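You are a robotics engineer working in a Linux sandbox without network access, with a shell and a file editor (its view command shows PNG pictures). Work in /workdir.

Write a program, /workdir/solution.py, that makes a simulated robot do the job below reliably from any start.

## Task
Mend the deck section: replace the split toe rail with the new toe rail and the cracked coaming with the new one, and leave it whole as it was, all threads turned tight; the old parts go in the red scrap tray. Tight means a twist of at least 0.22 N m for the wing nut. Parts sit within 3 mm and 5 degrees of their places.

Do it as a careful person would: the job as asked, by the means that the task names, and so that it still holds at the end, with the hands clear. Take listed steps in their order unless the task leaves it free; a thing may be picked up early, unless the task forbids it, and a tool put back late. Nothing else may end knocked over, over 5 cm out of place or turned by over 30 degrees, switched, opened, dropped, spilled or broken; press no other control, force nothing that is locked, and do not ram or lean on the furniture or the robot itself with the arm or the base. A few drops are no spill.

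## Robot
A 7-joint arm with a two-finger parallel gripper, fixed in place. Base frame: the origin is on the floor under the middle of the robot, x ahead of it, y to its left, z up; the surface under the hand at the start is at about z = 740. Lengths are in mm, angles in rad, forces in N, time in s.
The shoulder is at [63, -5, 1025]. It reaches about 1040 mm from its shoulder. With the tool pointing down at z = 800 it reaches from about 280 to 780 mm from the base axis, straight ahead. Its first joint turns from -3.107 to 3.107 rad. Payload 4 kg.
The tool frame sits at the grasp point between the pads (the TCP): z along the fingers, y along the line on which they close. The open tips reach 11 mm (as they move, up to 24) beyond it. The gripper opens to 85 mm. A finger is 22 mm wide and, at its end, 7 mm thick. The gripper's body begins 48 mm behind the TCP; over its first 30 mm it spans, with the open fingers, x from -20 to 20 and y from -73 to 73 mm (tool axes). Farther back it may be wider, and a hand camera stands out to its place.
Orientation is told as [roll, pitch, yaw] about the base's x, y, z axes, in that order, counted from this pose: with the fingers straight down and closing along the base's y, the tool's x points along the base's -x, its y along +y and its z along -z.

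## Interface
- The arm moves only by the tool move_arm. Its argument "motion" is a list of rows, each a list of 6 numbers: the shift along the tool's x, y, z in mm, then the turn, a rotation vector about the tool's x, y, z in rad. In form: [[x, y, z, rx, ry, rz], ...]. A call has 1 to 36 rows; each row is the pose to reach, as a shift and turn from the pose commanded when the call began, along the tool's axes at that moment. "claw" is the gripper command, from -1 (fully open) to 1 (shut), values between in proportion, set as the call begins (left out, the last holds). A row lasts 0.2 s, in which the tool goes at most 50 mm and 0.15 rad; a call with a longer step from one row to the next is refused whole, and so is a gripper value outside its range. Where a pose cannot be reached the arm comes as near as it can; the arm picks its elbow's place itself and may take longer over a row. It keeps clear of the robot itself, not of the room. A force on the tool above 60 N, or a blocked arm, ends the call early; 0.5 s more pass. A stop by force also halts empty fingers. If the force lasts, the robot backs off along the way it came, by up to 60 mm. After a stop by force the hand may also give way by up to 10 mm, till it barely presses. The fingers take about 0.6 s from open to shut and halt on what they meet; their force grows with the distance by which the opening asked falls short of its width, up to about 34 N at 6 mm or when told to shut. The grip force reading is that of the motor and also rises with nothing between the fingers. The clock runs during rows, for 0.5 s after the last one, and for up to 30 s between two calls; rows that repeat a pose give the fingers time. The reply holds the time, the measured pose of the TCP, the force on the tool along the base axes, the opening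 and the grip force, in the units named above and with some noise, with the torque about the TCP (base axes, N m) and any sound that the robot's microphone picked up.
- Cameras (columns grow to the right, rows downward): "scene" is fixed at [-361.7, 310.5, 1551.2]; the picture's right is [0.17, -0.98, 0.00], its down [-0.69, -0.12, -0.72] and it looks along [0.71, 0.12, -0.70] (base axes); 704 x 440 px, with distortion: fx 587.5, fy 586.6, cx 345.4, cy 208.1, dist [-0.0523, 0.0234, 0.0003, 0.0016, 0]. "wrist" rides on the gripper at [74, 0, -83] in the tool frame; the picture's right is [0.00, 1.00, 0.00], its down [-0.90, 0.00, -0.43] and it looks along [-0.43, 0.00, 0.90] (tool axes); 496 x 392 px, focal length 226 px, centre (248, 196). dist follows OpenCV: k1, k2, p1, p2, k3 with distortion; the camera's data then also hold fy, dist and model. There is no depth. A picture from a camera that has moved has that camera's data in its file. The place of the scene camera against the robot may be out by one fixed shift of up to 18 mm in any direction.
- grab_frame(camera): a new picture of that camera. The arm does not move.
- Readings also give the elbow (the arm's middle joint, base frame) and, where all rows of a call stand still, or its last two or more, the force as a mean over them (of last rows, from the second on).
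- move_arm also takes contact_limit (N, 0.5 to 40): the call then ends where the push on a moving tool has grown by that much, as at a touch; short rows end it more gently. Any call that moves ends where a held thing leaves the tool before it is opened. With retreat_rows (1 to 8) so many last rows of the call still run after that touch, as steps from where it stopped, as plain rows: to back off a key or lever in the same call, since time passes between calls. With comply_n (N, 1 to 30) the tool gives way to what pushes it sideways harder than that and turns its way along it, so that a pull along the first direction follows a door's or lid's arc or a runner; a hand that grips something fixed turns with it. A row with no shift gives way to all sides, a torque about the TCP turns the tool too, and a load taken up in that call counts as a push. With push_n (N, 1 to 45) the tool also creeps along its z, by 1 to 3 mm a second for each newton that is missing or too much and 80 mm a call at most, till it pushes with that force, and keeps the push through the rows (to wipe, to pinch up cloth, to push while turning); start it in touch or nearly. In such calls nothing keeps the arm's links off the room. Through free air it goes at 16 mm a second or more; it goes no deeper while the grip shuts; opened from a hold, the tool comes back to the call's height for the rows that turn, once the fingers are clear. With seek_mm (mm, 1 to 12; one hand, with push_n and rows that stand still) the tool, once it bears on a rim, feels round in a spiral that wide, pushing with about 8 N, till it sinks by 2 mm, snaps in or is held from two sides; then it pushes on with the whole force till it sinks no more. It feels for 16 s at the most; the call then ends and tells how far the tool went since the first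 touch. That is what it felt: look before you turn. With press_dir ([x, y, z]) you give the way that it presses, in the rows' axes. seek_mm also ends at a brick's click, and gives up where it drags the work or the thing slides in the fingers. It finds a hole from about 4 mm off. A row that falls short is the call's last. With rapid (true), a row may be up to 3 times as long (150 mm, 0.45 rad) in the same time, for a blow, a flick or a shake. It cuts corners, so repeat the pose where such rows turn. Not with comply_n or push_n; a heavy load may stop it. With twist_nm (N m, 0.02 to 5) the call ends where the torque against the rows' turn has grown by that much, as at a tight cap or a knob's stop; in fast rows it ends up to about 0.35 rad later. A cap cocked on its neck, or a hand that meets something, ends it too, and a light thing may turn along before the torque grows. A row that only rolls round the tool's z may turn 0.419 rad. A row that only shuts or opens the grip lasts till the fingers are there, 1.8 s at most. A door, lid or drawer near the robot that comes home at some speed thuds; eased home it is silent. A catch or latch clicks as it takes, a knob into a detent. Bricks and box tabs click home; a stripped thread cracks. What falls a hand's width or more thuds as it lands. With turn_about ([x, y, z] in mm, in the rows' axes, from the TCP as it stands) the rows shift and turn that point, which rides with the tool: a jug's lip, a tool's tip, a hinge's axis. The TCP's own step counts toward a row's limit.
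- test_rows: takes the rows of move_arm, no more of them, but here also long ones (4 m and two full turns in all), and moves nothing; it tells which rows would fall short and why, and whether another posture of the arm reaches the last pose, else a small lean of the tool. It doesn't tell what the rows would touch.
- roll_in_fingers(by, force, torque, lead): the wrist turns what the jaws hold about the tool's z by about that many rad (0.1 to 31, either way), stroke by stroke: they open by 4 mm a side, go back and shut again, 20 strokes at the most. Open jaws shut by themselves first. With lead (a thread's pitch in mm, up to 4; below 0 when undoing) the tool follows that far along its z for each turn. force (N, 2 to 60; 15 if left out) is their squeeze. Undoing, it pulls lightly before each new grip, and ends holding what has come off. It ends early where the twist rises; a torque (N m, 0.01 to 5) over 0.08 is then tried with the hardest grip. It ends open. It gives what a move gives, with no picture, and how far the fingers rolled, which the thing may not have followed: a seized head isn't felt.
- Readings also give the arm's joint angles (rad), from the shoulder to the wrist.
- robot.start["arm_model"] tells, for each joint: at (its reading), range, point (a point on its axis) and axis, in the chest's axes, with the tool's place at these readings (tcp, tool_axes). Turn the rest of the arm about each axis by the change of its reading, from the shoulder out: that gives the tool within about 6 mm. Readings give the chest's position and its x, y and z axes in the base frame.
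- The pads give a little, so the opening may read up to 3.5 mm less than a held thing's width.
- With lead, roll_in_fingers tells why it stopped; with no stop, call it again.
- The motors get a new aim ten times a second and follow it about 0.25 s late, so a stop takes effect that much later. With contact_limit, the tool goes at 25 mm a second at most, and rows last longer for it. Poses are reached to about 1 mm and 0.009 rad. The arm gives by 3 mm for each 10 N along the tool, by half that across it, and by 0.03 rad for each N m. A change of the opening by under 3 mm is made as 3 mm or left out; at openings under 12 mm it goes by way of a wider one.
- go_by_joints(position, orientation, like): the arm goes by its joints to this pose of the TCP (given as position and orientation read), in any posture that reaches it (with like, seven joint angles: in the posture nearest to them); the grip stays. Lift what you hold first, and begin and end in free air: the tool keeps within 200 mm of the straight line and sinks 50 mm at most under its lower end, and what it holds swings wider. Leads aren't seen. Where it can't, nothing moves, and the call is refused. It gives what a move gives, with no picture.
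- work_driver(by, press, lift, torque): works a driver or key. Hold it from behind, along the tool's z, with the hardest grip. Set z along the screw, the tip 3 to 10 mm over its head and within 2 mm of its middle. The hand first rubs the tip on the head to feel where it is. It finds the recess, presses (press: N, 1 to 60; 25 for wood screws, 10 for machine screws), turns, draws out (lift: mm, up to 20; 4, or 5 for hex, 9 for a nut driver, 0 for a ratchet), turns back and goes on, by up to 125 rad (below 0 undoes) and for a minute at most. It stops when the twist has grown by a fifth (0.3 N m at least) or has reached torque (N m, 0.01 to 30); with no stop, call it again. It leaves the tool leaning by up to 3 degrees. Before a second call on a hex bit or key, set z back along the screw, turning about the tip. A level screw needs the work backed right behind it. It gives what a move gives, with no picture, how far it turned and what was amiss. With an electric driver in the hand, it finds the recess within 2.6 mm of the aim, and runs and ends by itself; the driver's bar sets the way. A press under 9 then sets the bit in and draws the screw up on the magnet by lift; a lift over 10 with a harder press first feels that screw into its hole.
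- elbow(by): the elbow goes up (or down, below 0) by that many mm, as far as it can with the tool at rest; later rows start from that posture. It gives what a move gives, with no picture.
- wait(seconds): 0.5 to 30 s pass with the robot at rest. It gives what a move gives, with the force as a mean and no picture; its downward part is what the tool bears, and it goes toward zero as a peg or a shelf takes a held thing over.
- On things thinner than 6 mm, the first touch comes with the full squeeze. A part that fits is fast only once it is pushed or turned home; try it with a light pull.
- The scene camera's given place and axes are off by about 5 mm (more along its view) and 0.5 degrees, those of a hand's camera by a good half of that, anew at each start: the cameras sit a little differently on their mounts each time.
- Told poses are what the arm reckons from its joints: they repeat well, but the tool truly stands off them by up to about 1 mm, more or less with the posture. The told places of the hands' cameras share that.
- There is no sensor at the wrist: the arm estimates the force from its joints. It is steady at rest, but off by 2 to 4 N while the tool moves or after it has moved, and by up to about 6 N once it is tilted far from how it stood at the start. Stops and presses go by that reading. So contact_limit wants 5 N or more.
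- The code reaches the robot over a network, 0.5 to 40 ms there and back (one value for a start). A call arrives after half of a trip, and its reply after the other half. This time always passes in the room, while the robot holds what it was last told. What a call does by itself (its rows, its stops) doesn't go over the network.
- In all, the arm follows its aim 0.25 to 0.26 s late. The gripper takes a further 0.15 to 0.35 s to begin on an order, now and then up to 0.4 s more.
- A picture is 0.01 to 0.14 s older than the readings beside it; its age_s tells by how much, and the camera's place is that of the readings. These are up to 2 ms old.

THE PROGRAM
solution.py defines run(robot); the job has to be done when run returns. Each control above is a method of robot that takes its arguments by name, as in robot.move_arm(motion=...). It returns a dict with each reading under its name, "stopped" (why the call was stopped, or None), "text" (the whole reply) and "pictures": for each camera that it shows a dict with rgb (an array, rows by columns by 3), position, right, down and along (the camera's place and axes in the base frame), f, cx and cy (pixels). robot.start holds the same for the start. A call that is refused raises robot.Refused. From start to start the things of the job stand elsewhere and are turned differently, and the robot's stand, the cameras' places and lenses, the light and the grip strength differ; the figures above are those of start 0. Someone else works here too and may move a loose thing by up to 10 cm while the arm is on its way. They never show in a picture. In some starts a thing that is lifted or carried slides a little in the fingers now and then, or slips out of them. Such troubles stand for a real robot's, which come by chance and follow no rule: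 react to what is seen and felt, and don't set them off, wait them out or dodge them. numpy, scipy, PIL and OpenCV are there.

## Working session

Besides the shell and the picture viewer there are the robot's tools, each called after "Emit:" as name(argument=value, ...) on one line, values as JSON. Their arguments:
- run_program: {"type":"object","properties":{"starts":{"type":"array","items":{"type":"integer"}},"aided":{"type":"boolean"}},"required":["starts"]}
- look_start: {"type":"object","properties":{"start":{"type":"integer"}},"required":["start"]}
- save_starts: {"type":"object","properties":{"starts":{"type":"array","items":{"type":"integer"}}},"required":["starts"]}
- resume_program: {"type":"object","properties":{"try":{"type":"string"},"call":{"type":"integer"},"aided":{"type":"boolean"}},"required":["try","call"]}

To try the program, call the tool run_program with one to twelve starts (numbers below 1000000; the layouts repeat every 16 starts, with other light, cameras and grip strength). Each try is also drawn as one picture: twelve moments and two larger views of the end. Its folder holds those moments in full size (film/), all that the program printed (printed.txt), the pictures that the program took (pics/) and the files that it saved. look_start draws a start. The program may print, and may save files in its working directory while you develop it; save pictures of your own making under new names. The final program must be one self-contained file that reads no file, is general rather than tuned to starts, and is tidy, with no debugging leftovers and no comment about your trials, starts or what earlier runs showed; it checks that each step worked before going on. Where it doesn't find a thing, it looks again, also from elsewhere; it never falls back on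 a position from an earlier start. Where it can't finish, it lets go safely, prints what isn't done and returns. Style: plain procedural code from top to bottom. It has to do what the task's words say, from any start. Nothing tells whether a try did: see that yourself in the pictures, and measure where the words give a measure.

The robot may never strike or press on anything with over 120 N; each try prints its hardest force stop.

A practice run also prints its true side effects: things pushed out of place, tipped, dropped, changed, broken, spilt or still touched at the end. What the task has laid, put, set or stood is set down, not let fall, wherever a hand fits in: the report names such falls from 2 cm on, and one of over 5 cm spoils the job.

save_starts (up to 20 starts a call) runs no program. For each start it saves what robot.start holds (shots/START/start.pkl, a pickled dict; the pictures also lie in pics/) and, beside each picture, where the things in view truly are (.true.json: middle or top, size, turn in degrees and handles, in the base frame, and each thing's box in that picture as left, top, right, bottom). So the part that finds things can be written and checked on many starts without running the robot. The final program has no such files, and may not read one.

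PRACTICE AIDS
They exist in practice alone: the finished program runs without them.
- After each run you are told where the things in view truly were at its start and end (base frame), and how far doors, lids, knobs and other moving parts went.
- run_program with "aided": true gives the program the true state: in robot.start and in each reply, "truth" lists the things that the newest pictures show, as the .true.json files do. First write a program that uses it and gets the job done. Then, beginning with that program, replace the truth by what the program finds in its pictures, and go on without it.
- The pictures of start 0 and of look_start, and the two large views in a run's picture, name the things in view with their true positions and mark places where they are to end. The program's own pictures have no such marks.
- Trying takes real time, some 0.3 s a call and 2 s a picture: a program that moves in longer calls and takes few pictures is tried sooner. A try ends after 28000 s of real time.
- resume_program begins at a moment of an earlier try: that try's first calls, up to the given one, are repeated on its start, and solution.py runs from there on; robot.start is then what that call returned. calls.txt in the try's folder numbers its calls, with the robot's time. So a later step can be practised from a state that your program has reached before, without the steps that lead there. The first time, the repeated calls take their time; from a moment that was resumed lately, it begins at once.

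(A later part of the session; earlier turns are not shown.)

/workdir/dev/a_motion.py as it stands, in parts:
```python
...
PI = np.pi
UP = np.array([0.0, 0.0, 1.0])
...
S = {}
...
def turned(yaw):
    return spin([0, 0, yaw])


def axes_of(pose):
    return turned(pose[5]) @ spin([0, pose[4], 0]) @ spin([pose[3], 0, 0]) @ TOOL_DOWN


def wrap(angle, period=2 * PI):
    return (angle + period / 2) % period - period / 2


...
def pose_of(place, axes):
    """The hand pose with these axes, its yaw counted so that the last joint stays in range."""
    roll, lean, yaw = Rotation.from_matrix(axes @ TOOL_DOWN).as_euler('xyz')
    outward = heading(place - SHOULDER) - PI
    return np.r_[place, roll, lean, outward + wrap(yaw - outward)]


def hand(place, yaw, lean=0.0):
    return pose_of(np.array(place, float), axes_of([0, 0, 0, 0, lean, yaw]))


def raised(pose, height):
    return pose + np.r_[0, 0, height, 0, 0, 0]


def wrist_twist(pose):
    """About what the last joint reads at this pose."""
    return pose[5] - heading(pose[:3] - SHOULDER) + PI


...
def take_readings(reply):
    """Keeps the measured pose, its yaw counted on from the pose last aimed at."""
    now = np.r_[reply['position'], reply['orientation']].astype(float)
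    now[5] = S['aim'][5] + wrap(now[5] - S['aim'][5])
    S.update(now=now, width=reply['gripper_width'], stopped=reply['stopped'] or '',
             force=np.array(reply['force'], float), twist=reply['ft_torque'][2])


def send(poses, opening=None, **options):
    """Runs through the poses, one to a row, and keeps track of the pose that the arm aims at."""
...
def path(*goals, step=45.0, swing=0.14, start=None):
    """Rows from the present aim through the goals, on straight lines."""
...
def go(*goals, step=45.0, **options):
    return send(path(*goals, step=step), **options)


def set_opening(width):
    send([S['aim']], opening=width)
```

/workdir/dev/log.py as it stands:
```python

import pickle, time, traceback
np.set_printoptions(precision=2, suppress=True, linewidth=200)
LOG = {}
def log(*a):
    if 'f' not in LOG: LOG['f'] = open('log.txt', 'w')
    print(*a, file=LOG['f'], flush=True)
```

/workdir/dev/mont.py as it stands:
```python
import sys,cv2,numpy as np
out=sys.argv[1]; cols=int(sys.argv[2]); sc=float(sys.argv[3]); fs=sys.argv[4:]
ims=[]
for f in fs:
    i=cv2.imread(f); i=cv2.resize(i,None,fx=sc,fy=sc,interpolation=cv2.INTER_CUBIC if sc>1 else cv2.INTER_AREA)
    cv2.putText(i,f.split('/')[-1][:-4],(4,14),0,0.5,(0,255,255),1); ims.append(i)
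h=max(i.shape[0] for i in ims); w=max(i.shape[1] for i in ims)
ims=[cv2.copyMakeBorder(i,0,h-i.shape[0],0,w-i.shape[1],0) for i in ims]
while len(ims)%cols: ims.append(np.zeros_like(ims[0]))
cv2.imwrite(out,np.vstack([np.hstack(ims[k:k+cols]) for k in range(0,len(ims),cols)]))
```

```bash
cd /workdir && cat > dev/exp_common.py <<'EOF'

def st(): return f"now {S['now'][:3]} {S['now'][3:].round(3).tolist()} w {S['width']} F {S['force']} T {S['twist']:.2f} {S['stopped'][:60]}"
A = -PI/4; D = turned(A); C = D @ [-50, 522, 0]
def at(x, y, z): return C + D @ [x, y, z]
def unscrew(x, y, seat):
    base = hand(at(x, y, seat + 26.5), A)
    if wrist_twist(base) > 0: base[5] -= PI
    go(raised(S['aim'], max(0, 960 - S['aim'][2])), np.r_[base[:2], 960, base[3:]], opening=50)
    go(base)
    for k in range(18):
        z = min(k * 0.625, 8)
        lo = raised(base, z); hi = raised(base, min(z + 0.625, 8)); hi[5] += PI
        set_opening(0)
        send(path(hi, swing=0.4))
        if k >= 11:
            z0 = S['now'][2]; go(raised(hi, 2.5)); log('pull', k, S['now'][2] - z0, st())
            if S['now'][2] - z0 > 1.4: break
            go(hi)
        set_opening(50)
        nx = raised(base, min(z + 0.625, 8))
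        send(path(nx, swing=0.4))
    go(raised(S['aim'], 25)); log('lifted', st())
def park(x, y):
    p = hand(at(x, y, 740 + 26.5), A); p[5] = S['aim'][5]
    go(np.r_[p[:2], S['aim'][2:]]); go(raised(p, 6)); go(raised(p, -3), step=1.5, contact_limit=6); log('park', st()); set_opening(50); go(raised(p, 60))
EOF
cat > dev/exp.py <<'EOF'
def run(robot):
    S['robot'] = robot
    S['aim'] = pose_of(np.array(robot.start['position']), axes_of([0,0,0,*robot.start['orientation']]))
    take_readings(robot.start)
    unscrew(100, -55, 830); park(200, -150)
    unscrew(-100, -55, 830); park(-200, -150)
    unscrew(100, 55, 878); go(raised(S['aim'], 10)); park(100, 150)
    unscrew(-100, 55, 878); go(raised(S['aim'], 10)); park(-100, 150)
    go(raised(S['aim'], 150))
    robot.grab_frame(camera='wrist')
EOF
cat dev/a_motion.py dev/log.py dev/exp_common.py dev/exp.py > solution.py
```

```text
(no output)
```

Emit:
run_program(starts=[0], aided=true)

```text
start 0: the program ran to its end; ended at 498 s after 249 calls; force stops 0; side effects: none; picture: runs/011_start0/film.png
truly, at the start (base frame, mm): new toe rail middle [205.0, 627.0, 759.0], turned 49.0 degrees; sheet track middle [295.0, 366.0, 825.0], turned -45.0 degrees; new coaming middle [156.0, 725.0, 782.0], turned 32.0 degrees; coaming cap middle [373.0, 443.0, 872.0], turned -45.0 degrees; wing nut middle [224.0, 436.0, 840.0], turned -45.0 degrees; wing nut middle [366.0, 295.0, 840.0], turned -45.0 degrees; wing nut middle [302.0, 514.0, 888.0], turned -45.0 degrees; wing nut middle [443.0, 373.0, 888.0], turned -45.0 degrees; split toe rail middle [295.0, 366.0, 801.0], turned -45.0 degrees; cracked coaming middle [373.0, 443.0, 824.0], turned -45.0 degrees; red scrap tray top [583.0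, 209.0, 744.0], turned -45.0 degrees; red scrap tray middle [583.0, 209.0, 757.0], turned -45.0 degrees
truly, at the end (base frame, mm): new toe rail middle [205.0, 627.0, 759.0], turned 49.0 degrees; sheet track middle [295.0, 366.0, 825.0], turned -45.0 degrees; new coaming middle [156.0, 725.0, 782.0], turned 32.0 degrees; coaming cap middle [373.0, 443.0, 872.0], turned -45.0 degrees; wing nut middle [85.0, 439.0, 751.0], turned 112.0 degrees; wing nut middle [369.0, 157.0, 751.0], turned 112.0 degrees; wing nut middle [368.0, 582.0, 751.0], turned 112.0 degrees; wing nut middle [509.0, 441.0, 751.0], turned 112.0 degrees; split toe rail middle [295.0, 366.0, 801.0], turned -45.0 degrees; cracked coaming middle [373.0, 443.0, 824.0], turned -45.0 degrees; red scrap tray top [583.0, 209.0, 744.0], turned -45.0 degrees; leaflet middle [616.0, 660.0, 873.0], turned -34.0 degrees
```

```bash
cd /workdir && cat runs/011_start0/log.txt | cut -c1-150 | head -12; cat > dev/exp.py <<'EOF'
def tr(name):
    r = S['robot'].wait(seconds=0.5)
    for t in r['truth']:
        if t['name'] == name: return f"{t['centre']} {t['yaw']} tilt {t['tilt']}"
def shifted(p, y, du, dv, dw):
    c = at(0, y, 0); R = turned(dw); q = p.copy()
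    q[:3] = c + R @ (p[:3] - c) + D @ [du, dv, 0]; q[5] += dw
    return q
def trial(name, y, bottom, tcp, width, stud, offs, lean=0.14, off=12):
    g = hand(at(-off, y, tcp), A, lean)
    go(raised(S['aim'], max(0, 990 - S['aim'][2])), np.r_[g[:2], 990, g[3:]], opening=width + 20)
    S['robot'].grab_frame(camera='wrist')
    go(g); set_opening(0); log(name, 'grip', st(), tr(name))
    up = stud - bottom + 5
    for du, dv, dw in offs:
        go(raised(g, up), step=15); q = shifted(g, y, du, dv, dw)
        go(raised(q, up)); e = D.T @ (S['now'][:3] - raised(g, up)[:3]); ew = S['now'][5] - g[5]
        ok = go(raised(q, up - 13), step=2, contact_limit=6)
        log((du, dv, dw), 'real', e[:2], round(ew, 3), 'ok' if ok else 'STOP', 'below top', round(stud - bottom - (S['now'][2] - g[2]), 1), S['force'], tr(name))
        if not ok or 1:
            if not ok: go(raised(q, up)); go(raised(g, up))
            ok = go(raised(g, up - 13), step=2, contact_limit=8)
            if not ok: log('  not back', st())
            go(raised(g, 1), step=5, contact_limit=10); set_opening(width + 20); go(g); set_opening(0)
    go(raised(g, up + 5), step=15)
    S['robot'].grab_frame(camera='wrist')
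    return g
def run(robot):
    S['robot'] = robot
    p = hand(at(0, -55, 1000), A)
    r = robot.go_by_joints(position=list(p[:3]), orientation=[0, 0, wrap(p[5])], like=robot.start['joint angles'])
    S['aim'] = p; take_readings(r)
    offs = [(1.5,0,0),(2.5,0,0),(3.5,0,0),(-2,0,0),(-3,0,0),(0,1.5,0),(0,2.5,0),(0,3.5,0),(0,-2.5,0),(0,0,.015),(0,0,.025),(0,0,.035)]
    g = trial('sheet track', -55, 820, 820 + 26.5, 24, 844, offs)
    q = shifted(g, -55, 0, -93, 0); go(raised(q, 35)); go(raised(q, -74)); go(raised(q, -85), step=1.5, contact_limit=6); log('park', st()); set_opening(44)
    trial('split toe rail', -55, 782, 817, 32, 844, offs, lean=0.3)
EOF
cat dev/a_motion.py dev/log.py dev/exp_common.py dev/exp.py > solution.py; tail -3 runs/011_start0/calls.txt | cut -c1-200
```

```text
pull 11 0.0 now [366.3 294.3 863.8] [0.002, -0.003, -0.782] w 14.8 F [ 0.7  1.5 -3.8] T 0.03 
pull 12 1.8999999999999773 now [365.4 294.5 866.4] [0.003, 0.003, -0.789] w 14.5 F [-0.6  0.3 -3.5] T -0.07 
lifted now [365.4 294.1 892.3] [0.002, 0.003, -0.789] w 14.5 F [-1.1 -0.7 -0.3] T 0.00 
park now [369.2 156.8 766.6] [0.002, 0.004, -0.787] w 14.5 F [-0.4 -0.9 -0.3] T 0.07 stopped in row 6: the force on the tool changed by as much a
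pull 11 0.0 now [224.8 436.3 864. ] [0.004, 0.0, -0.786] w 14.5 F [ 1.2 -0.2 -3.1] T -0.09 
pull 12 1.7999999999999545 now [223.8 436.  866.5] [0.003, -0.003, -0.791] w 14.5 F [ 1.7  0.  -0.5] T -0.10 
lifted now [224.5 436.3 891.5] [-0.002, 0.002, -0.787] w 14.5 F [-0.7 -0.4 -1.2] T -0.16 
park now [ 85.6 438.9 766.6] [0.0, 0.002, -0.787] w 14.5 F [-0.1 -1.8  0.2] T 0.20 stopped in row 6: the force on the tool changed by as much a
pull 11 0.10000000000002274 now [444.  372.3 911.5] [0.002, 0.0, -0.788] w 14.8 F [ 0.4  2.3 -3.2] T 0.01 
pull 12 2.5 now [443.3 372.3 914.1] [0.0, 0.0, -0.784] w 14.8 F [ 1.1 -1.2  0.1] T 0.05 
lifted now [442.4 372.6 940. ] [-0.002, 0.002, -0.784] w 14.8 F [ 0.3 -1.7  0.6] T -0.03 
park now [510.1 440.1 766. ] [0.0, 0.0, -0.784] w 14.8 F [-1.1 -4.   5.5] T 0.12 
247 496.8 s move_arm
248 498.3 s move_arm
249 498.3 s grab_frame
```

Emit:
resume_program(try="011_start0", call=249, aided=true)

```text
start 0: the program ran to its end; ended at 826 s after 267 calls; force stops 0; side effects: edge old rail is still touched; picture: runs/012_start0/film.png
truly, at the start (base frame, mm): new toe rail middle [205.0, 627.0, 759.0], turned 49.0 degrees; sheet track middle [295.0, 366.0, 825.0], turned -45.0 degrees; new coaming middle [156.0, 725.0, 782.0], turned 32.0 degrees; coaming cap middle [373.0, 443.0, 872.0], turned -45.0 degrees; wing nut middle [224.0, 436.0, 840.0], turned -45.0 degrees; wing nut middle [366.0, 295.0, 840.0], turned -45.0 degrees; wing nut middle [302.0, 514.0, 888.0], turned -45.0 degrees; wing nut middle [443.0, 373.0, 888.0], turned -45.0 degrees; split toe rail middle [295.0, 366.0, 801.0], turned -45.0 degrees; cracked coaming middle [373.0, 443.0, 824.0], turned -45.0 degrees; red scrap tray top [583.0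, 209.0, 744.0], turned -45.0 degrees; red scrap tray middle [583.0, 209.0, 757.0], turned -45.0 degrees
truly, at the end (base frame, mm): new toe rail middle [205.0, 627.0, 759.0], turned 49.0 degrees; sheet track middle [228.0, 300.0, 745.0], turned -45.0 degrees; new coaming middle [156.0, 725.0, 782.0], turned 32.0 degrees; coaming cap middle [373.0, 443.0, 872.0], turned -45.0 degrees; wing nut middle [85.0, 439.0, 751.0], turned 112.0 degrees; wing nut middle [369.0, 157.0, 751.0], turned 112.0 degrees; split toe rail middle [295.0, 365.0, 873.0], turned -45.0 degrees; cracked coaming middle [373.0, 443.0, 824.0], turned -45.0 degrees; red scrap tray top [583.0, 209.0, 744.0], turned -45.0 degrees; red scrap tray middle [583.0, 209.0, 757.0], turned -45.0 degrees; leaflet middle [616.0, 660.0, 873.0], turned -34.0 degrees
```

```bash
cd /workdir && cat runs/012_start0/log.txt | cut -c1-190; python dev/mont.py /tmp/m.png 4 1.0 $(ls runs/012_start0/pics/*_wrist.png | tail -4)
```

```text
sheet track grip now [286.4 374.  846.7] [-0.003, 0.138, -0.784] w 24.0 F [-1.5 -1.7  0.9] T -0.04  [294.0, 365.0, 825.0] -45.0 tilt 0
(1.5, 0, 0) real [ 1.54 -0.24] 0.001 ok below top 7.6 [-2.   0.7 -0.6] [295.0, 365.0, 841.0] -45.0 tilt 0
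(2.5, 0, 0) real [ 1.75 -0.17] 0.003 STOP below top -0.4 [-1.5 -0.5 -1.4] [296.0, 363.0, 849.0] -45.0 tilt 0
(3.5, 0, 0) real [ 3.66 -0.24] -0.002 STOP below top 0.7 [-5.2 -1.6  1.8] [297.0, 364.0, 849.0] -45.0 tilt 0
(-2, 0, 0) real [-2.42 -0.1 ] -0.002 ok below top 8.1 [ 0.9 -5.1 -0.6] [294.0, 366.0, 841.0] -45.0 tilt 0
(-3, 0, 0) real [-2.98  0.04] -0.002 STOP below top -0.2 [-1.9 -0.7  0.8] [292.0, 368.0, 850.0] -45.0 tilt 0
(0, 1.5, 0) real [-0.58  1.46] -0.002 ok below top 8.1 [-0.2 -1.5 -2.2] [295.0, 367.0, 841.0] -45.0 tilt 0
(0, 2.5, 0) real [-0.44  1.88] 0.0 STOP below top 1.8 [-0.9 -3.  -1.4] [295.0, 367.0, 847.0] -45.0 tilt 0
(0, 3.5, 0) real [-0.15  3.3 ] 0.0 STOP below top -0.4 [-2.1 -2.8  0.4] [296.0, 368.0, 849.0] -45.0 tilt 0
(0, -2.5, 0) real [-0.79 -2.15] 0.0 STOP below top 1.1 [-0.4 -1.5 -0.6] [293.0, 365.0, 849.0] -45.0 tilt 0
(0, 0, 0.015) real [-0.79 -0.03] 0.017 STOP below top 2.5 [-0.2 -1.9 -2.2] [295.0, 366.0, 848.0] -44.0 tilt 0
(0, 0, 0.025) real [-0.58 -0.24] 0.024 STOP below top 0.5 [-0.8 -0.2 -2.5] [294.0, 366.0, 849.0] -44.0 tilt 0
(0, 0, 0.035) real [-0.79 -0.17] 0.034 STOP below top -0.4 [ 0.  -2.5  0.6] [294.0, 366.0, 850.0] -43.0 tilt 0
park now [220.  308.9 766.1] [0.0, 0.141, -0.784] w 24.0 F [-1.1 -2.2 -1. ] T -0.07 stopped in row 8: the force on the tool changed by as much a
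split toe rail grip now [285.6 374.3 817.3] [0.002, 0.302, -0.782] w 32.0 F [-3.3  0.8 -2.2] T -0.15  [294.0, 365.0, 801.0] -45.0 tilt 0
(1.5, 0, 0) real [0.69 0.33] 0.003 ok below top 8.2 [-1.5 -0.6 -2.4] [295.0, 365.0, 855.0] -45.0 tilt 0
(2.5, 0, 0) real [1.97 0.04] 0.003 STOP below top 4.2 [-3.9  3.9 -1.9] [295.0, 365.0, 859.0] -45.0 tilt 0
(3.5, 0, 0) real [ 3.03 -0.17] 0.003 STOP below top -0.9 [-1.5  0.3 -1.5] [297.0, 364.0, 863.0] -45.0 tilt 0
(-2, 0, 0) real [-2.77 -0.45] 0.003 STOP below top 1.1 [-1.3 -1.3 -2.6] [294.0, 367.0, 862.0] -45.0 tilt 0
(-3, 0, 0) real [-3.69  0.47] 0.003 STOP below top -1.0 [-0.8 -0.1 -2.6] [292.0, 367.0, 864.0] -45.0 tilt 0
(0, 1.5, 0) real [-0.58  1.74] 0.003 ok below top 8.3 [ 0.7 -2.2 -2.3] [296.0, 366.0, 856.0] -45.0 tilt 0
(0, 2.5, 0) real [-0.65  2.09] 0.001 ok below top 9.2 [-0.8 -1.9 -1.9] [296.0, 366.0, 855.0] -45.0 tilt 0
(0, 3.5, 0) real [-1.14  3.58] 0.001 STOP below top 0.6 [-2.8 -1.1 -0.5] [297.0, 368.0, 864.0] -45.0 tilt 0
(0, -2.5, 0) real [-0.58 -2.5 ] 0.001 ok below top 7.5 [ 3.9  2.3 -1.1] [294.0, 365.0, 855.0] -45.0 tilt 0
(0, 0, 0.015) real [-0.58 -0.52] 0.017 STOP below top 0.7 [-0.6 -1.9 -0.6] [294.0, 366.0, 862.0] -44.0 tilt 0
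(0, 0, 0.025) real [-1.29 -0.52] 0.026 ok below top 7.7 [-1.3 -0.5 -0.5] [294.0, 366.0, 856.0] -44.0 tilt 0
(0, 0, 0.035) real [-0.93 -0.17] 0.033 STOP below top -0.5 [-1.4  0.  -3.8] [294.0, 366.0, 864.0] -43.0 tilt 0
```

View /tmp/m.png

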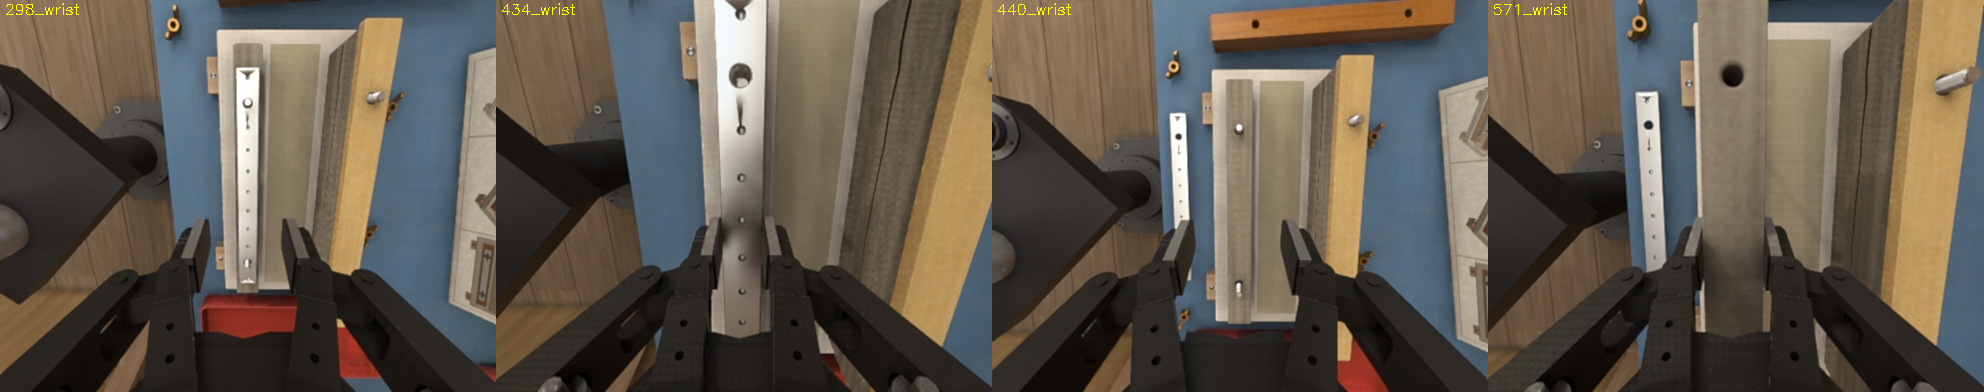

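```bash
cd /workdir && cat > dev/exp.py <<'EOF'
def tr(name, near=None):
    r = S['robot'].wait(seconds=0.5)
    ts = [t for t in r['truth'] if t['name'] == name]
    if near is not None: ts.sort(key=lambda t: np.linalg.norm(np.array(t['centre']) - near))
    for t in ts: return f"{t['centre']} {t['yaw']} tilt {t['tilt']}"
def shifted(p, y, du, dv, dw):
    c = at(0, y, 0); R = turned(dw); q = p.copy()
    q[:3] = c + R @ (p[:3] - c) + D @ [du, dv, 0]; q[5] += dw
    return q
def trial(name, y, bottom, tcp, width, stud, offs, lean=0.14, off=12):
    g = hand(at(-off, y, tcp), A, lean)
    go(raised(S['aim'], max(0, 990 - S['aim'][2])), np.r_[g[:2], 990, g[3:]], opening=width + 20)
    S['robot'].grab_frame(camera='wrist')
    go(g); set_opening(0); log(name, 'grip', st(), tr(name))
    up = stud - bottom + 5
    for du, dv, dw in offs:
        go(raised(g, up), step=15); q = shifted(g, y, du, dv, dw)
        go(raised(q, up)); e = D.T @ (S['now'][:3] - raised(g, up)[:3]); ew = S['now'][5] - g[5]
        ok = go(raised(q, up - 15), step=2, contact_limit=14)
        log((du, dv, dw), 'real', e[:2], round(ew, 3), 'ok' if ok else 'STOP', 'below top', round(stud - bottom - (S['now'][2] - g[2]), 1), S['force'], tr(name))
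        if not ok:
            r = S['robot'].move_arm(motion=[[0]*6]*2, push_n=10, seek_mm=5, press_dir=[float(x) for x in axes_of(S['aim']).T @ -UP])
            take_readings(r); log('   seek', r['stopped'], r['t'], D.T @ (S['now'][:3] - g[:3]), 'below top', round(stud - bottom - (S['now'][2] - g[2]), 1), S['force'], tr(name))
            p = raised(g, up + 3)
            S['aim'] = S['now'].copy(); go(p)
            r = S['robot'].go_by_joints(position=list(p[:3]), orientation=[0, p[4], wrap(p[5])], like=r['joint angles']); S['aim'] = p; take_readings(r)
        ok = go(raised(g, up - 15), step=2, contact_limit=14)
        if not ok: log('  not back', st())
        go(raised(g, 1), step=5, contact_limit=14); set_opening(width + 20); go(g); set_opening(0)
    go(raised(g, up + 5), step=15)
    S['robot'].grab_frame(camera='wrist')
    return g
def run(robot):
    S['robot'] = robot
    p = hand(at(0, -55, 1000), A)
    r = robot.go_by_joints(position=list(p[:3]), orientation=[0, 0, wrap(p[5])], like=robot.start['joint angles'])
    S['aim'] = p; take_readings(r)
    offs = [(2.5,0,0),(3.5,0,0),(0,3,0),(0,4.5,0),(0,0,.025),(0,0,.04),(3,3,0.01)]
    g = trial('coaming cap', 55, 866, 866 + 26, 30, 892, offs)
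    q = shifted(g, 55, 0, -203, 0); go(raised(q, 35)); go(raised(q, -120)); go(raised(q, -130), step=1.5, contact_limit=6); log('park', st()); set_opening(44)
    g = trial('cracked coaming', 55, 782, 863, 24, 892, offs, lean=0.3)
    go(raised(g, 100), step=2, contact_limit=14); go(raised(g, 1), step=5, contact_limit=14); set_opening(50); go(raised(g, 100))
    # nut
    n = np.array([369., 157, 766.5]); p = hand(n, np.radians(112) - PI)
    go(np.r_[p[:2], 960, p[3:]]); robot.grab_frame(camera='wrist'); go(p); set_opening(0); log('nut', st()); go(raised(p, 130))
    s = hand(at(100, -55, 856.5), A)
    go(raised(s, 30)); robot.grab_frame(camera='wrist')
    for du, dv in [(0,0),(1.5,0),(2.5,0),(3.5,0),(-1.5,0),(-2.5,0),(-3.5,0),(0,1.5),(0,2.5),(0,3.5),(0,-2.5)]:
        q = s + np.r_[D @ [du, dv, 0], 0, 0, 0]; go(raised(q, 19)); e = D.T @ (S['now'][:3] - s[:3])
        ok = go(raised(q, 2), step=1.5, contact_limit=8)
        log((du, dv), e[:2], D.T @ (S['now'][:3] - s[:3]), st()[40:], tr('wing nut', s[:3])); go(raised(q, 19))
EOF
cat dev/a_motion.py dev/log.py dev/exp_common.py dev/exp.py > solution.py
```

```text
(no output)
```

Emit:
resume_program(try="011_start0", call=249, aided=true)

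```text
start 0: the program ran to its end; ended at 829 s after 220 calls; force stops 0; side effects: edge nut is still touched; picture: runs/013_start0/film.png
truly, at the start (base frame, mm): new toe rail middle [205.0, 627.0, 759.0], turned 49.0 degrees; sheet track middle [295.0, 366.0, 825.0], turned -45.0 degrees; new coaming middle [156.0, 725.0, 782.0], turned 32.0 degrees; coaming cap middle [373.0, 443.0, 872.0], turned -45.0 degrees; wing nut middle [224.0, 436.0, 840.0], turned -45.0 degrees; wing nut middle [366.0, 295.0, 840.0], turned -45.0 degrees; wing nut middle [302.0, 514.0, 888.0], turned -45.0 degrees; wing nut middle [443.0, 373.0, 888.0], turned -45.0 degrees; split toe rail middle [295.0, 366.0, 801.0], turned -45.0 degrees; cracked coaming middle [373.0, 443.0, 824.0], turned -45.0 degrees; red scrap tray top [583.0, 209.0, 744.0], turned -45.0 degrees; red scrap tray middle [583.0, 209.0, 757.0], turned -45.0 degrees
truly, at the end (base frame, mm): new toe rail middle [205.0, 627.0, 759.0], turned 49.0 degrees; sheet track middle [295.0, 366.0, 825.0], turned -45.0 degrees; new coaming middle [156.0, 725.0, 782.0], turned 32.0 degrees; coaming cap middle [229.0, 300.0, 746.0], turned -45.0 degrees; wing nut middle [85.0, 439.0, 751.0], turned 112.0 degrees; wing nut middle [365.0, 295.0, 849.0], turned 135.0 degrees; split toe rail middle [295.0, 366.0, 801.0], turned -45.0 degrees; cracked coaming middle [372.0, 444.0, 824.0], turned -45.0 degrees; red scrap tray top [583.0, 209.0, 744.0], turned -45.0 degrees; red scrap tray middle [583.0, 209.0, 757.0], turned -45.0 degrees; leaflet middle [616.0, 660.0, 873.0], turned -34.0 degrees
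```

```bash
cd /workdir && cat runs/013_start0/log.txt | cut -c1-330; python dev/mont.py /tmp/m.png 3 1.0 $(ls runs/013_start0/pics/*_wrist.png | tail -6)
```

```text
coaming cap grip now [364.7 451.9 892. ] [-0.002, 0.139, -0.785] w 29.9 F [-1.3 -1.6  0.7] T -0.14  [373.0, 443.0, 872.0] -45.0 tilt 0
(2.5, 0, 0) real [ 2.67 -0.21] 0.0 ok below top 9.8 [-3.1  0.1 -0.3] [373.0, 442.0, 888.0] -45.0 tilt 0
(3.5, 0, 0) real [ 3.31 -0.  ] 0.0 ok below top 9.2 [-2.2  2.1 -1.3] [373.0, 442.0, 889.0] -45.0 tilt 0
(0, 3, 0) real [-0.58  2.9 ] -0.002 ok below top 10.8 [-4.4 -3.5 -0.1] [373.0, 444.0, 888.0] -45.0 tilt 0
(0, 4.5, 0) real [0.06 4.67] -0.002 STOP below top -0.6 [-0.2 -1.4 -0.4] [375.0, 447.0, 899.0] -45.0 tilt 0
   seek stopped in row 2: it sank and bears again, or is held from two sides; the commanded pose is now the measured one 548.7 [ 0.27  1.2  -0.4 ] below top 26.4 [-0.2 -1.7  2.1] [373.0, 444.0, 872.0] -45.0 tilt 0
(0, 0, 0.025) real [-0.3  -0.64] 0.024 ok below top 9.7 [-0.8 -3.   0.5] [372.0, 444.0, 888.0] -44.0 tilt 1
(0, 0, 0.04) real [ 0.13 -0.21] 0.036 ok below top 9.6 [-2.1  1.   0.6] [373.0, 443.0, 889.0] -44.0 tilt 1
(3, 3, 0.01) real [2.46 2.97] 0.008 STOP below top 0.4 [-5.  -1.2  0.2] [375.0, 444.0, 898.0] -45.0 tilt 0
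   seek stopped in row 2: it sank and bears again, or is held from two sides; the commanded pose is now the measured one 588.0 [ 0.62  0.14 -0.4 ] below top 26.4 [-0.3 -0.6 -0.8] [373.0, 443.0, 872.0] -45.0 tilt 0
park now [220.6 308.5 765.7] [-0.002, 0.14, -0.782] w 29.9 F [ 0.7 -0.2 -0.9] T 0.02 stopped in row 7: the force on the tool changed by as much a
cracked coaming grip now [364.6 451.9 862.5] [0.002, 0.296, -0.782] w 24.0 F [0.3 0.  2.1] T 0.14  [373.0, 443.0, 824.0] -45.0 tilt 0
(2.5, 0, 0) real [2.74 0.28] 0.003 ok below top 10.7 [-3.3 -1.  -5.8] [373.0, 442.0, 924.0] -45.0 tilt 0
(3.5, 0, 0) real [3.59 0.14] 0.003 ok below top 9.6 [-4.3 -0.1 -3.7] [373.0, 443.0, 924.0] -45.0 tilt 0
(0, 3, 0) real [-0.08  3.11] 0.001 ok below top 10.7 [-3.8 -2.5 -2.8] [373.0, 445.0, 924.0] -45.0 tilt 1
(0, 4.5, 0) real [-0.37  4.81] 0.001 STOP below top -0.7 [-0.8 -0.3 -1.9] [375.0, 447.0, 935.0] -45.0 tilt 0
   seek None 672.7 [ 1.4   0.21 30.7 ] below top 79.3 [ 1.1 -1.8 -3.9] [373.0, 443.0, 855.0] -45.0 tilt 1
(0, 0, 0.025) real [ 0.34 -0.57] 0.024 ok below top 9.9 [-1.5 -1.6 -3.4] [372.0, 444.0, 924.0] -44.0 tilt 0
(0, 0, 0.04) real [ 0.2  -0.57] 0.036 STOP below top -0.1 [ 0.4 -3.6 -2. ] [372.0, 444.0, 935.0] -43.0 tilt 0
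   seek None 715.9 [-0.23 -0.14 30.  ] below top 80.0 [-1.9 -1.8 -4.8] [373.0, 444.0, 854.0] -45.0 tilt 1
(3, 3, 0.01) real [3.17 2.54] 0.01 STOP below top 0.2 [-1.9  0.5 -1.8] [376.0, 444.0, 935.0] -44.0 tilt 0
   seek None 746.2 [-0.3   0.49 29.7 ] below top 80.3 [-1.1 -0.8 -4.6] [373.0, 444.0, 854.0] -45.0 tilt 1
nut now [368.9 156.5 766.9] [0.0, 0.0, -1.188] w 16.0 F [-1.7 -1.8  0.4] T 0.07 
(0, 0) [-0.15  0.61] [0.42 0.47 7.  ]  -0.791] w 16.0 F [ 0.6 -2.8 -0.2] T -0.04 stopped in row 12: the force on the tool changed by as much  [366.0, 295.0, 848.0] 135.0 tilt 0
(1.5, 0) [2.04 0.4 ] [ 0.7   0.19 13.1 ] .791] w 14.5 F [ 1.3 -1.   0.2] T 0.02 stopped in row 8: the force on the tool changed by as much a [366.0, 295.0, 848.0] 135.0 tilt 0
(2.5, 0) [1.34 0.26] [ 0.84  0.19 13.4 ] .791] w 13.9 F [ 1.3 -0.1  2.2] T 0.07 stopped in row 7: the force on the tool changed by as much a [366.0, 295.0, 848.0] 135.0 tilt 0
(3.5, 0) [1.69 0.19] [ 1.19  0.4  13.9 ] -0.791] w 13.9 F [-3.6  1.   1.1] T 0.03 stopped in row 7: the force on the tool changed by as much a [366.0, 295.0, 848.0] 136.0 tilt 0
(-1.5, 0) [0.77 0.26] [ 1.12  0.19 17.6 ] .787] w 4.1 F [ 2.  -2.7  0. ] T 0.08 stopped in row 5: the force on the tool changed by as much a [365.0, 295.0, 848.0] 135.0 tilt 1
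(-2.5, 0) [0.84 0.19] [ 0.84  0.47 17.6 ] 0.789] w 4.1 F [-0.6 -0.8  0.3] T 0.06 stopped in row 5: the force on the tool changed by as much a [365.0, 295.0, 848.0] 135.0 tilt 1
(-3.5, 0) [0.42 0.04] [ 0.77  0.11 17.8 ] 0.789] w 4.1 F [ 0.6  0.3 -0.6] T 0.05 stopped in row 6: the force on the tool changed by as much a [365.0, 295.0, 848.0] 135.0 tilt 1
(0, 1.5) [1.76 0.68] [ 1.97  0.75 17.4 ]  -0.787] w 4.1 F [-2.7 -0.4  1.6] T 0.14 stopped in row 5: the force on the tool changed by as much a [366.0, 295.0, 848.0] 135.0 tilt 1
(0, 2.5) [1.9  0.82] [ 1.97  0.75 17.4 ]  -0.784] w 4.1 F [-2.4 -0.3  2.1] T 0.16 stopped in row 5: the force on the tool changed by as much a [366.0, 295.0, 848.0] 135.0 tilt 1
(0, 3.5) [1.9  0.82] [ 1.9   0.68 17.4 ]  -0.791] w 4.1 F [-0.6 -0.2  1.6] T 0.16 stopped in row 4: the force on the tool changed by as much a [366.0, 295.0, 848.0] 135.0 tilt 1
(0, -2.5) [ 1.41 -1.37] [ 1.55 -0.52 17.8 ] -0.791] w 4.1 F [-0.6 -1.  -0.3] T -0.07 stopped in row 6: the force on the tool changed by as much a [365.0, 295.0, 848.0] 135.0 tilt 1
```

View /tmp/m.png

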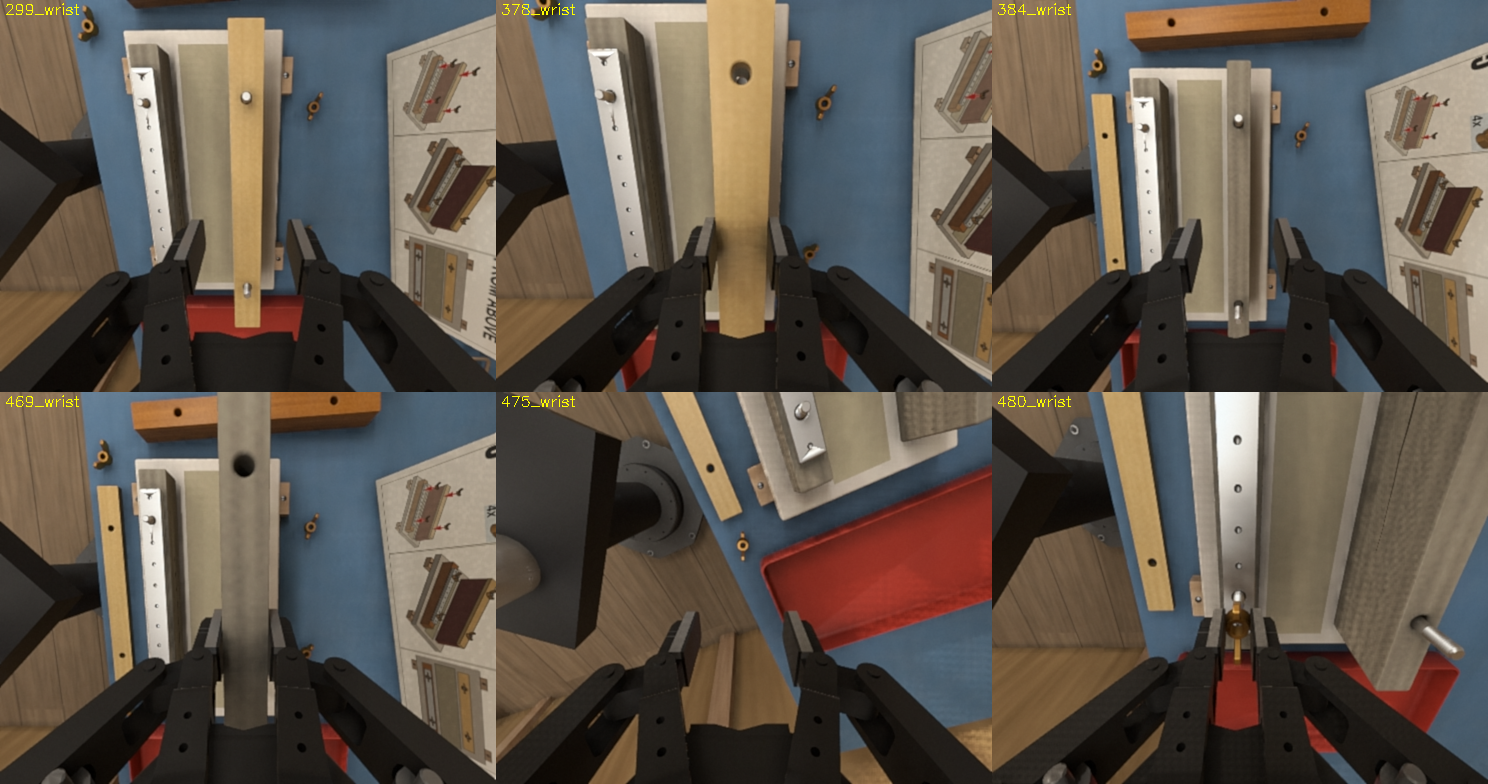

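```bash
cd /workdir && cat > dev/colstat.py <<'EOF'
import pickle, numpy as np, cv2
exec(open('dev/a_motion.py').read())
np.set_printoptions(precision=2, suppress=True, linewidth=200)
def proj(p, P):
    R = np.array([p['right'], p['down'], p['along']]); q = (P - p['position']) @ R.T
    return q[:, :2] / q[:, 2:] * p['f'] + [p['cx'], p['cy']]
acc = {}
for s in (0,7,9,11,12,14,15):
    V, T = pickle.load(open(f'runs/010_start{s}/views.pkl', 'rb')); T = {t['name']: t for t in T}
    for v in V: T.update({t['name']: t for t in v['truth']})
    a = np.radians(T['sheet track']['yaw']); D = turned(a); c = (np.array(T['sheet track']['centre']) + T['coaming cap']['centre'])/2; c[2] = 0
    def top(n, xs, dz=0):
        t = T[n]; return np.array(t['centre']) + np.array([[x, 0, t['size'][2]/2 + dz] for x in xs]) @ turned(np.radians(t['yaw'])).T
    pts = dict(toe=top('new toe rail', [-130,-60,0,60,130]), coam=top('new coaming', [-130,-60,0,60,130]), cap=top('coaming cap', [-140,-50,0,50,140]), track=top('sheet track', [-62,-38,12,38,62]),
       tray=top('red scrap tray', [-40,0,40], -31), old=top('split toe rail', [-150,150]), patch=c + np.array([[x,-15,782] for x in (-100,0,100)]) @ D.T, plate=c + np.array([[x,-15,782] for x in (-172,172)]) @ D.T)
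    row = []
    for v in V:
        im = cv2.GaussianBlur(v['pic']['rgb'].astype(np.float32), (0,0), 0.8) + 4
        L = np.log(im); blue = (L[...,2] - L[...,0] > 0.25) & (im[...,2] > 50)
        ref = np.median(L[blue], 0); row.append(np.r_[ref[0]-ref[1], ref[2]-ref[1], np.exp(ref[1]), blue.mean()])
        for k, P in pts.items():
            if v['tag'] != {'toe':'new toe rail','coam':'new coaming','tray':'tray'}.get(k,'deck') and (v['tag'] != 'high' or k in ('old','plate','patch')): continue
            for x, y in proj(v['pic'], P):
                if 3 < x < 492 and 3 < y < 215:
                    l = L[int(round(y)), int(round(x))]; d = l - ref
                    acc.setdefault(k, []).append([l[0]-l[1], l[2]-l[1], d[0]-d[1], d[2]-d[1], d[1]])
    row = np.array(row); print(s, 'table', row.min(0), row.max(0))
for k, a in acc.items():
    a = np.array(a); print(k, len(a)); print(np.percentile(a, [3,25,50,75,97], axis=0).T)
EOF
python dev/colstat.py
```

```text
0 table [-0.23  0.13 96.61  0.15] [ -0.21   0.16 124.73   0.57]
7 table [-0.17  0.14 88.27  0.14] [ -0.16   0.15 112.39   0.58]
9 table [-0.19  0.13 88.8   0.12] [ -0.17   0.14 116.63   0.58]
11 table [-0.23  0.12 97.93  0.15] [ -0.2    0.15 123.07   0.67]
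12 table [ -0.18   0.09 125.66   0.11] [ -0.17   0.1  154.42   0.43]
14 table [-0.27  0.18 93.97  0.16] [ -0.24   0.21 124.8    0.62]
15 table [ -0.25   0.18 105.62   0.15] [ -0.2    0.2  141.36   0.59]
toe 124
[[ 0.33  0.42  0.45  0.48  0.52]
 [-0.88 -0.79 -0.74 -0.61 -0.41]
 [ 0.55  0.63  0.67  0.68  0.7 ]
 [-1.   -0.95 -0.9  -0.75 -0.56]
 [-0.19 -0.09 -0.04  0.03  0.2 ]]
cap 238
[[ 0.16  0.2   0.21  0.24  0.27]
 [-0.48 -0.46 -0.44 -0.39 -0.34]
 [ 0.39  0.41  0.42  0.43  0.44]
 [-0.62 -0.6  -0.59 -0.57 -0.49]
 [ 0.24  0.37  0.41  0.45  0.53]]
tray 78
[[ 0.79  0.85  0.9   0.97  1.07]
 [-0.27 -0.22 -0.19 -0.17 -0.12]
 [ 0.99  1.06  1.11  1.17  1.25]
 [-0.39 -0.35 -0.33 -0.31 -0.29]
 [-0.71 -0.56 -0.49 -0.43 -0.33]]
coam 98
[[ 0.44  0.7   0.75  0.81  0.88]
 [-0.64 -0.51 -0.42 -0.36 -0.14]
 [ 0.65  0.92  0.97  1.    1.07]
 [-0.77 -0.65 -0.59 -0.52 -0.33]
 [-0.75 -0.68 -0.63 -0.54 -0.12]]
track 228
[[-0.01  0.    0.04  0.07  0.1 ]
 [-0.11 -0.07 -0.05 -0.01  0.  ]
 [ 0.18  0.24  0.25  0.26  0.28]
 [-0.23 -0.21 -0.2  -0.19 -0.12]
 [ 0.16  0.54  0.66  0.74  0.85]]
old 68
[[ 0.06  0.1   0.11  0.14  0.17]
 [-0.23 -0.19 -0.17 -0.12 -0.1 ]
 [ 0.31  0.32  0.32  0.33  0.34]
 [-0.34 -0.33 -0.32 -0.31 -0.3 ]
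 [-0.13 -0.03  0.06  0.15  0.28]]
patch 119
[[ 0.05  0.09  0.1   0.14  0.16]
 [-0.27 -0.23 -0.23 -0.18 -0.16]
 [ 0.3   0.31  0.32  0.33  0.33]
 [-0.39 -0.38 -0.37 -0.36 -0.35]
 [-0.06  0.04  0.15  0.25  0.33]]
plate 67
[[ 0.04  0.07  0.09  0.12  0.14]
 [-0.23 -0.15 -0.11 -0.1  -0.05]
 [ 0.27  0.29  0.3   0.31  0.33]
 [-0.37 -0.28 -0.26 -0.25 -0.23]
 [ 0.21  0.35  0.46  0.56  0.71]]
```

```bash
cd /workdir && cat > dev/top2.py <<'EOF'
import pickle, numpy as np, cv2, sys
exec(open('dev/a_motion.py').read())
def proj(p, P):
    R = np.array([p['right'], p['down'], p['along']]); q = (P - p['position']) @ R.T
    return q[..., :2] / q[..., 2:] * p['f'] + [p['cx'], p['cy']]
V, T = pickle.load(open(f'runs/010_start9/views.pkl', 'rb')); T = {t['name']: t for t in T}
for v in V: T.update({t['name']: t for t in v['truth']})
a = np.radians(T['sheet track']['yaw']); D = turned(a); c = (np.array(T['sheet track']['centre']) + T['coaming cap']['centre'])/2; c[2] = 0
ims = []
for i, z, x0 in ((10, 782, -220), (4, 782, -220), (15, 775, 100)):
    u, w = np.meshgrid(np.arange(x0, x0 + 440, .5), np.arange(230, -200, -.5))
    P = c + np.stack([u, w, 0*u + z], -1) @ D.T
    m = proj(V[i]['pic'], P).astype(np.float32)
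    im = cv2.remap(V[i]['pic']['rgb'], m[..., 0], m[..., 1], cv2.INTER_CUBIC)[..., ::-1].copy()
    for x in range(x0, x0+440, 20):
        for y in range(-180, 230, 20): cv2.circle(im, ((x-x0)*2, (230-y)*2), 2 if x % 100 or y % 100 else 4, (0,255,0), -1)
    ims.append(im)
cv2.imwrite('/tmp/m.png', np.hstack([ims[0], ims[2]]))
for s in range(16):
    import json, glob
    TT = {}
    for f in glob.glob(f'shots/{s}/pics/*.true.json'):
        TT.update({t['name']: t for t in json.load(open(f))['things']})
    if 'sheet track' not in TT: continue
    a = np.radians(TT['sheet track']['yaw']); D = turned(a); c = np.array(TT['sheet track']['centre']) + D @ [0,55,0]; c[2] = 0
    print(s, [(k[:8], (D.T @ (t['centre'] - c)).round().tolist(), t['size'], round(t['yaw'] - np.degrees(a))) for k, t in TT.items() if k not in ('sheet track','coaming cap','wing nut','split toe rail','cracked coaming','red scrap tray','new toe rail','new coaming')])
EOF
python dev/top2.py
```

```text
0 []
1 []
2 []
3 []
4 []
5 []
6 []
7 []
8 []
9 []
10 []
11 []
12 []
13 []
14 []
15 []
```

View /tmp/m.png

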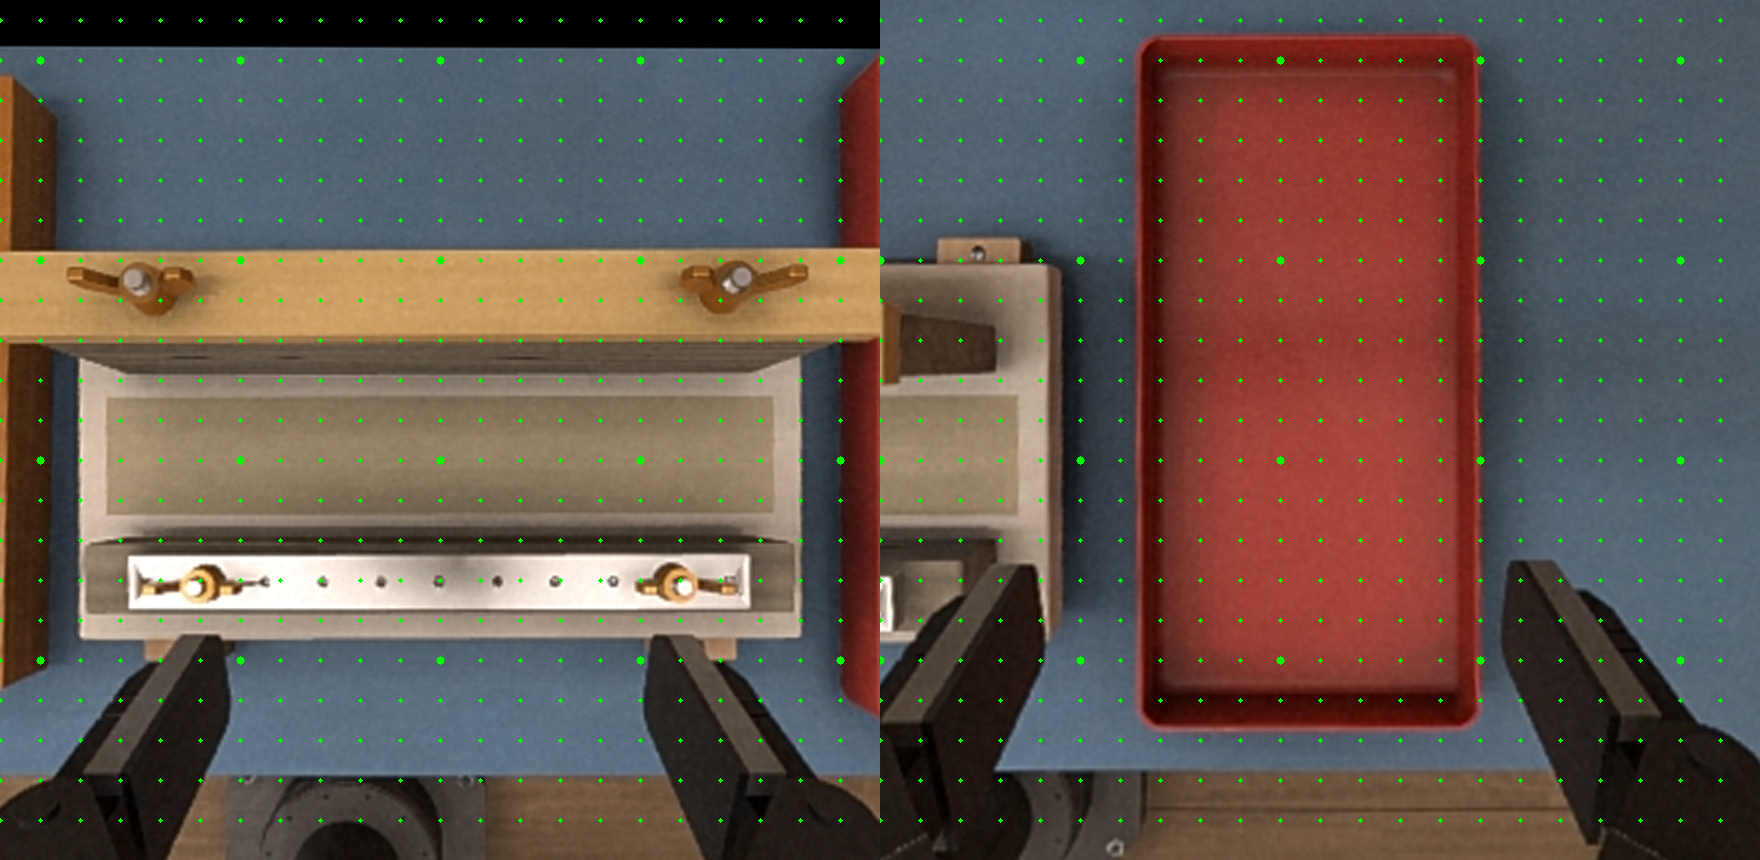

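```bash
cd /workdir && python - <<'EOF'
import cv2, numpy as np, glob
L=[('runs/010_start11/pics/024_wrist.png',55,150),('runs/010_start11/pics/017_wrist.png',432,155),('runs/010_start0/pics/020_wrist.png',165,45),('runs/013_start0/pics/378_wrist.png',328,103),('runs/013_start0/pics/475_wrist.png',247,153),('runs/013_start0/pics/480_wrist.png',245,238)]
ims=[]
for f,x,y in L:
    i=cv2.imread(f); c=cv2.getRectSubPix(i,(90,90),(x,y)); ims.append(cv2.resize(c,None,fx=5,fy=5,interpolation=cv2.INTER_CUBIC))
cv2.imwrite('/tmp/m.png',np.vstack([np.hstack(ims[:3]),np.hstack(ims[3:])]))
EOF
```

```text
(no output)
```

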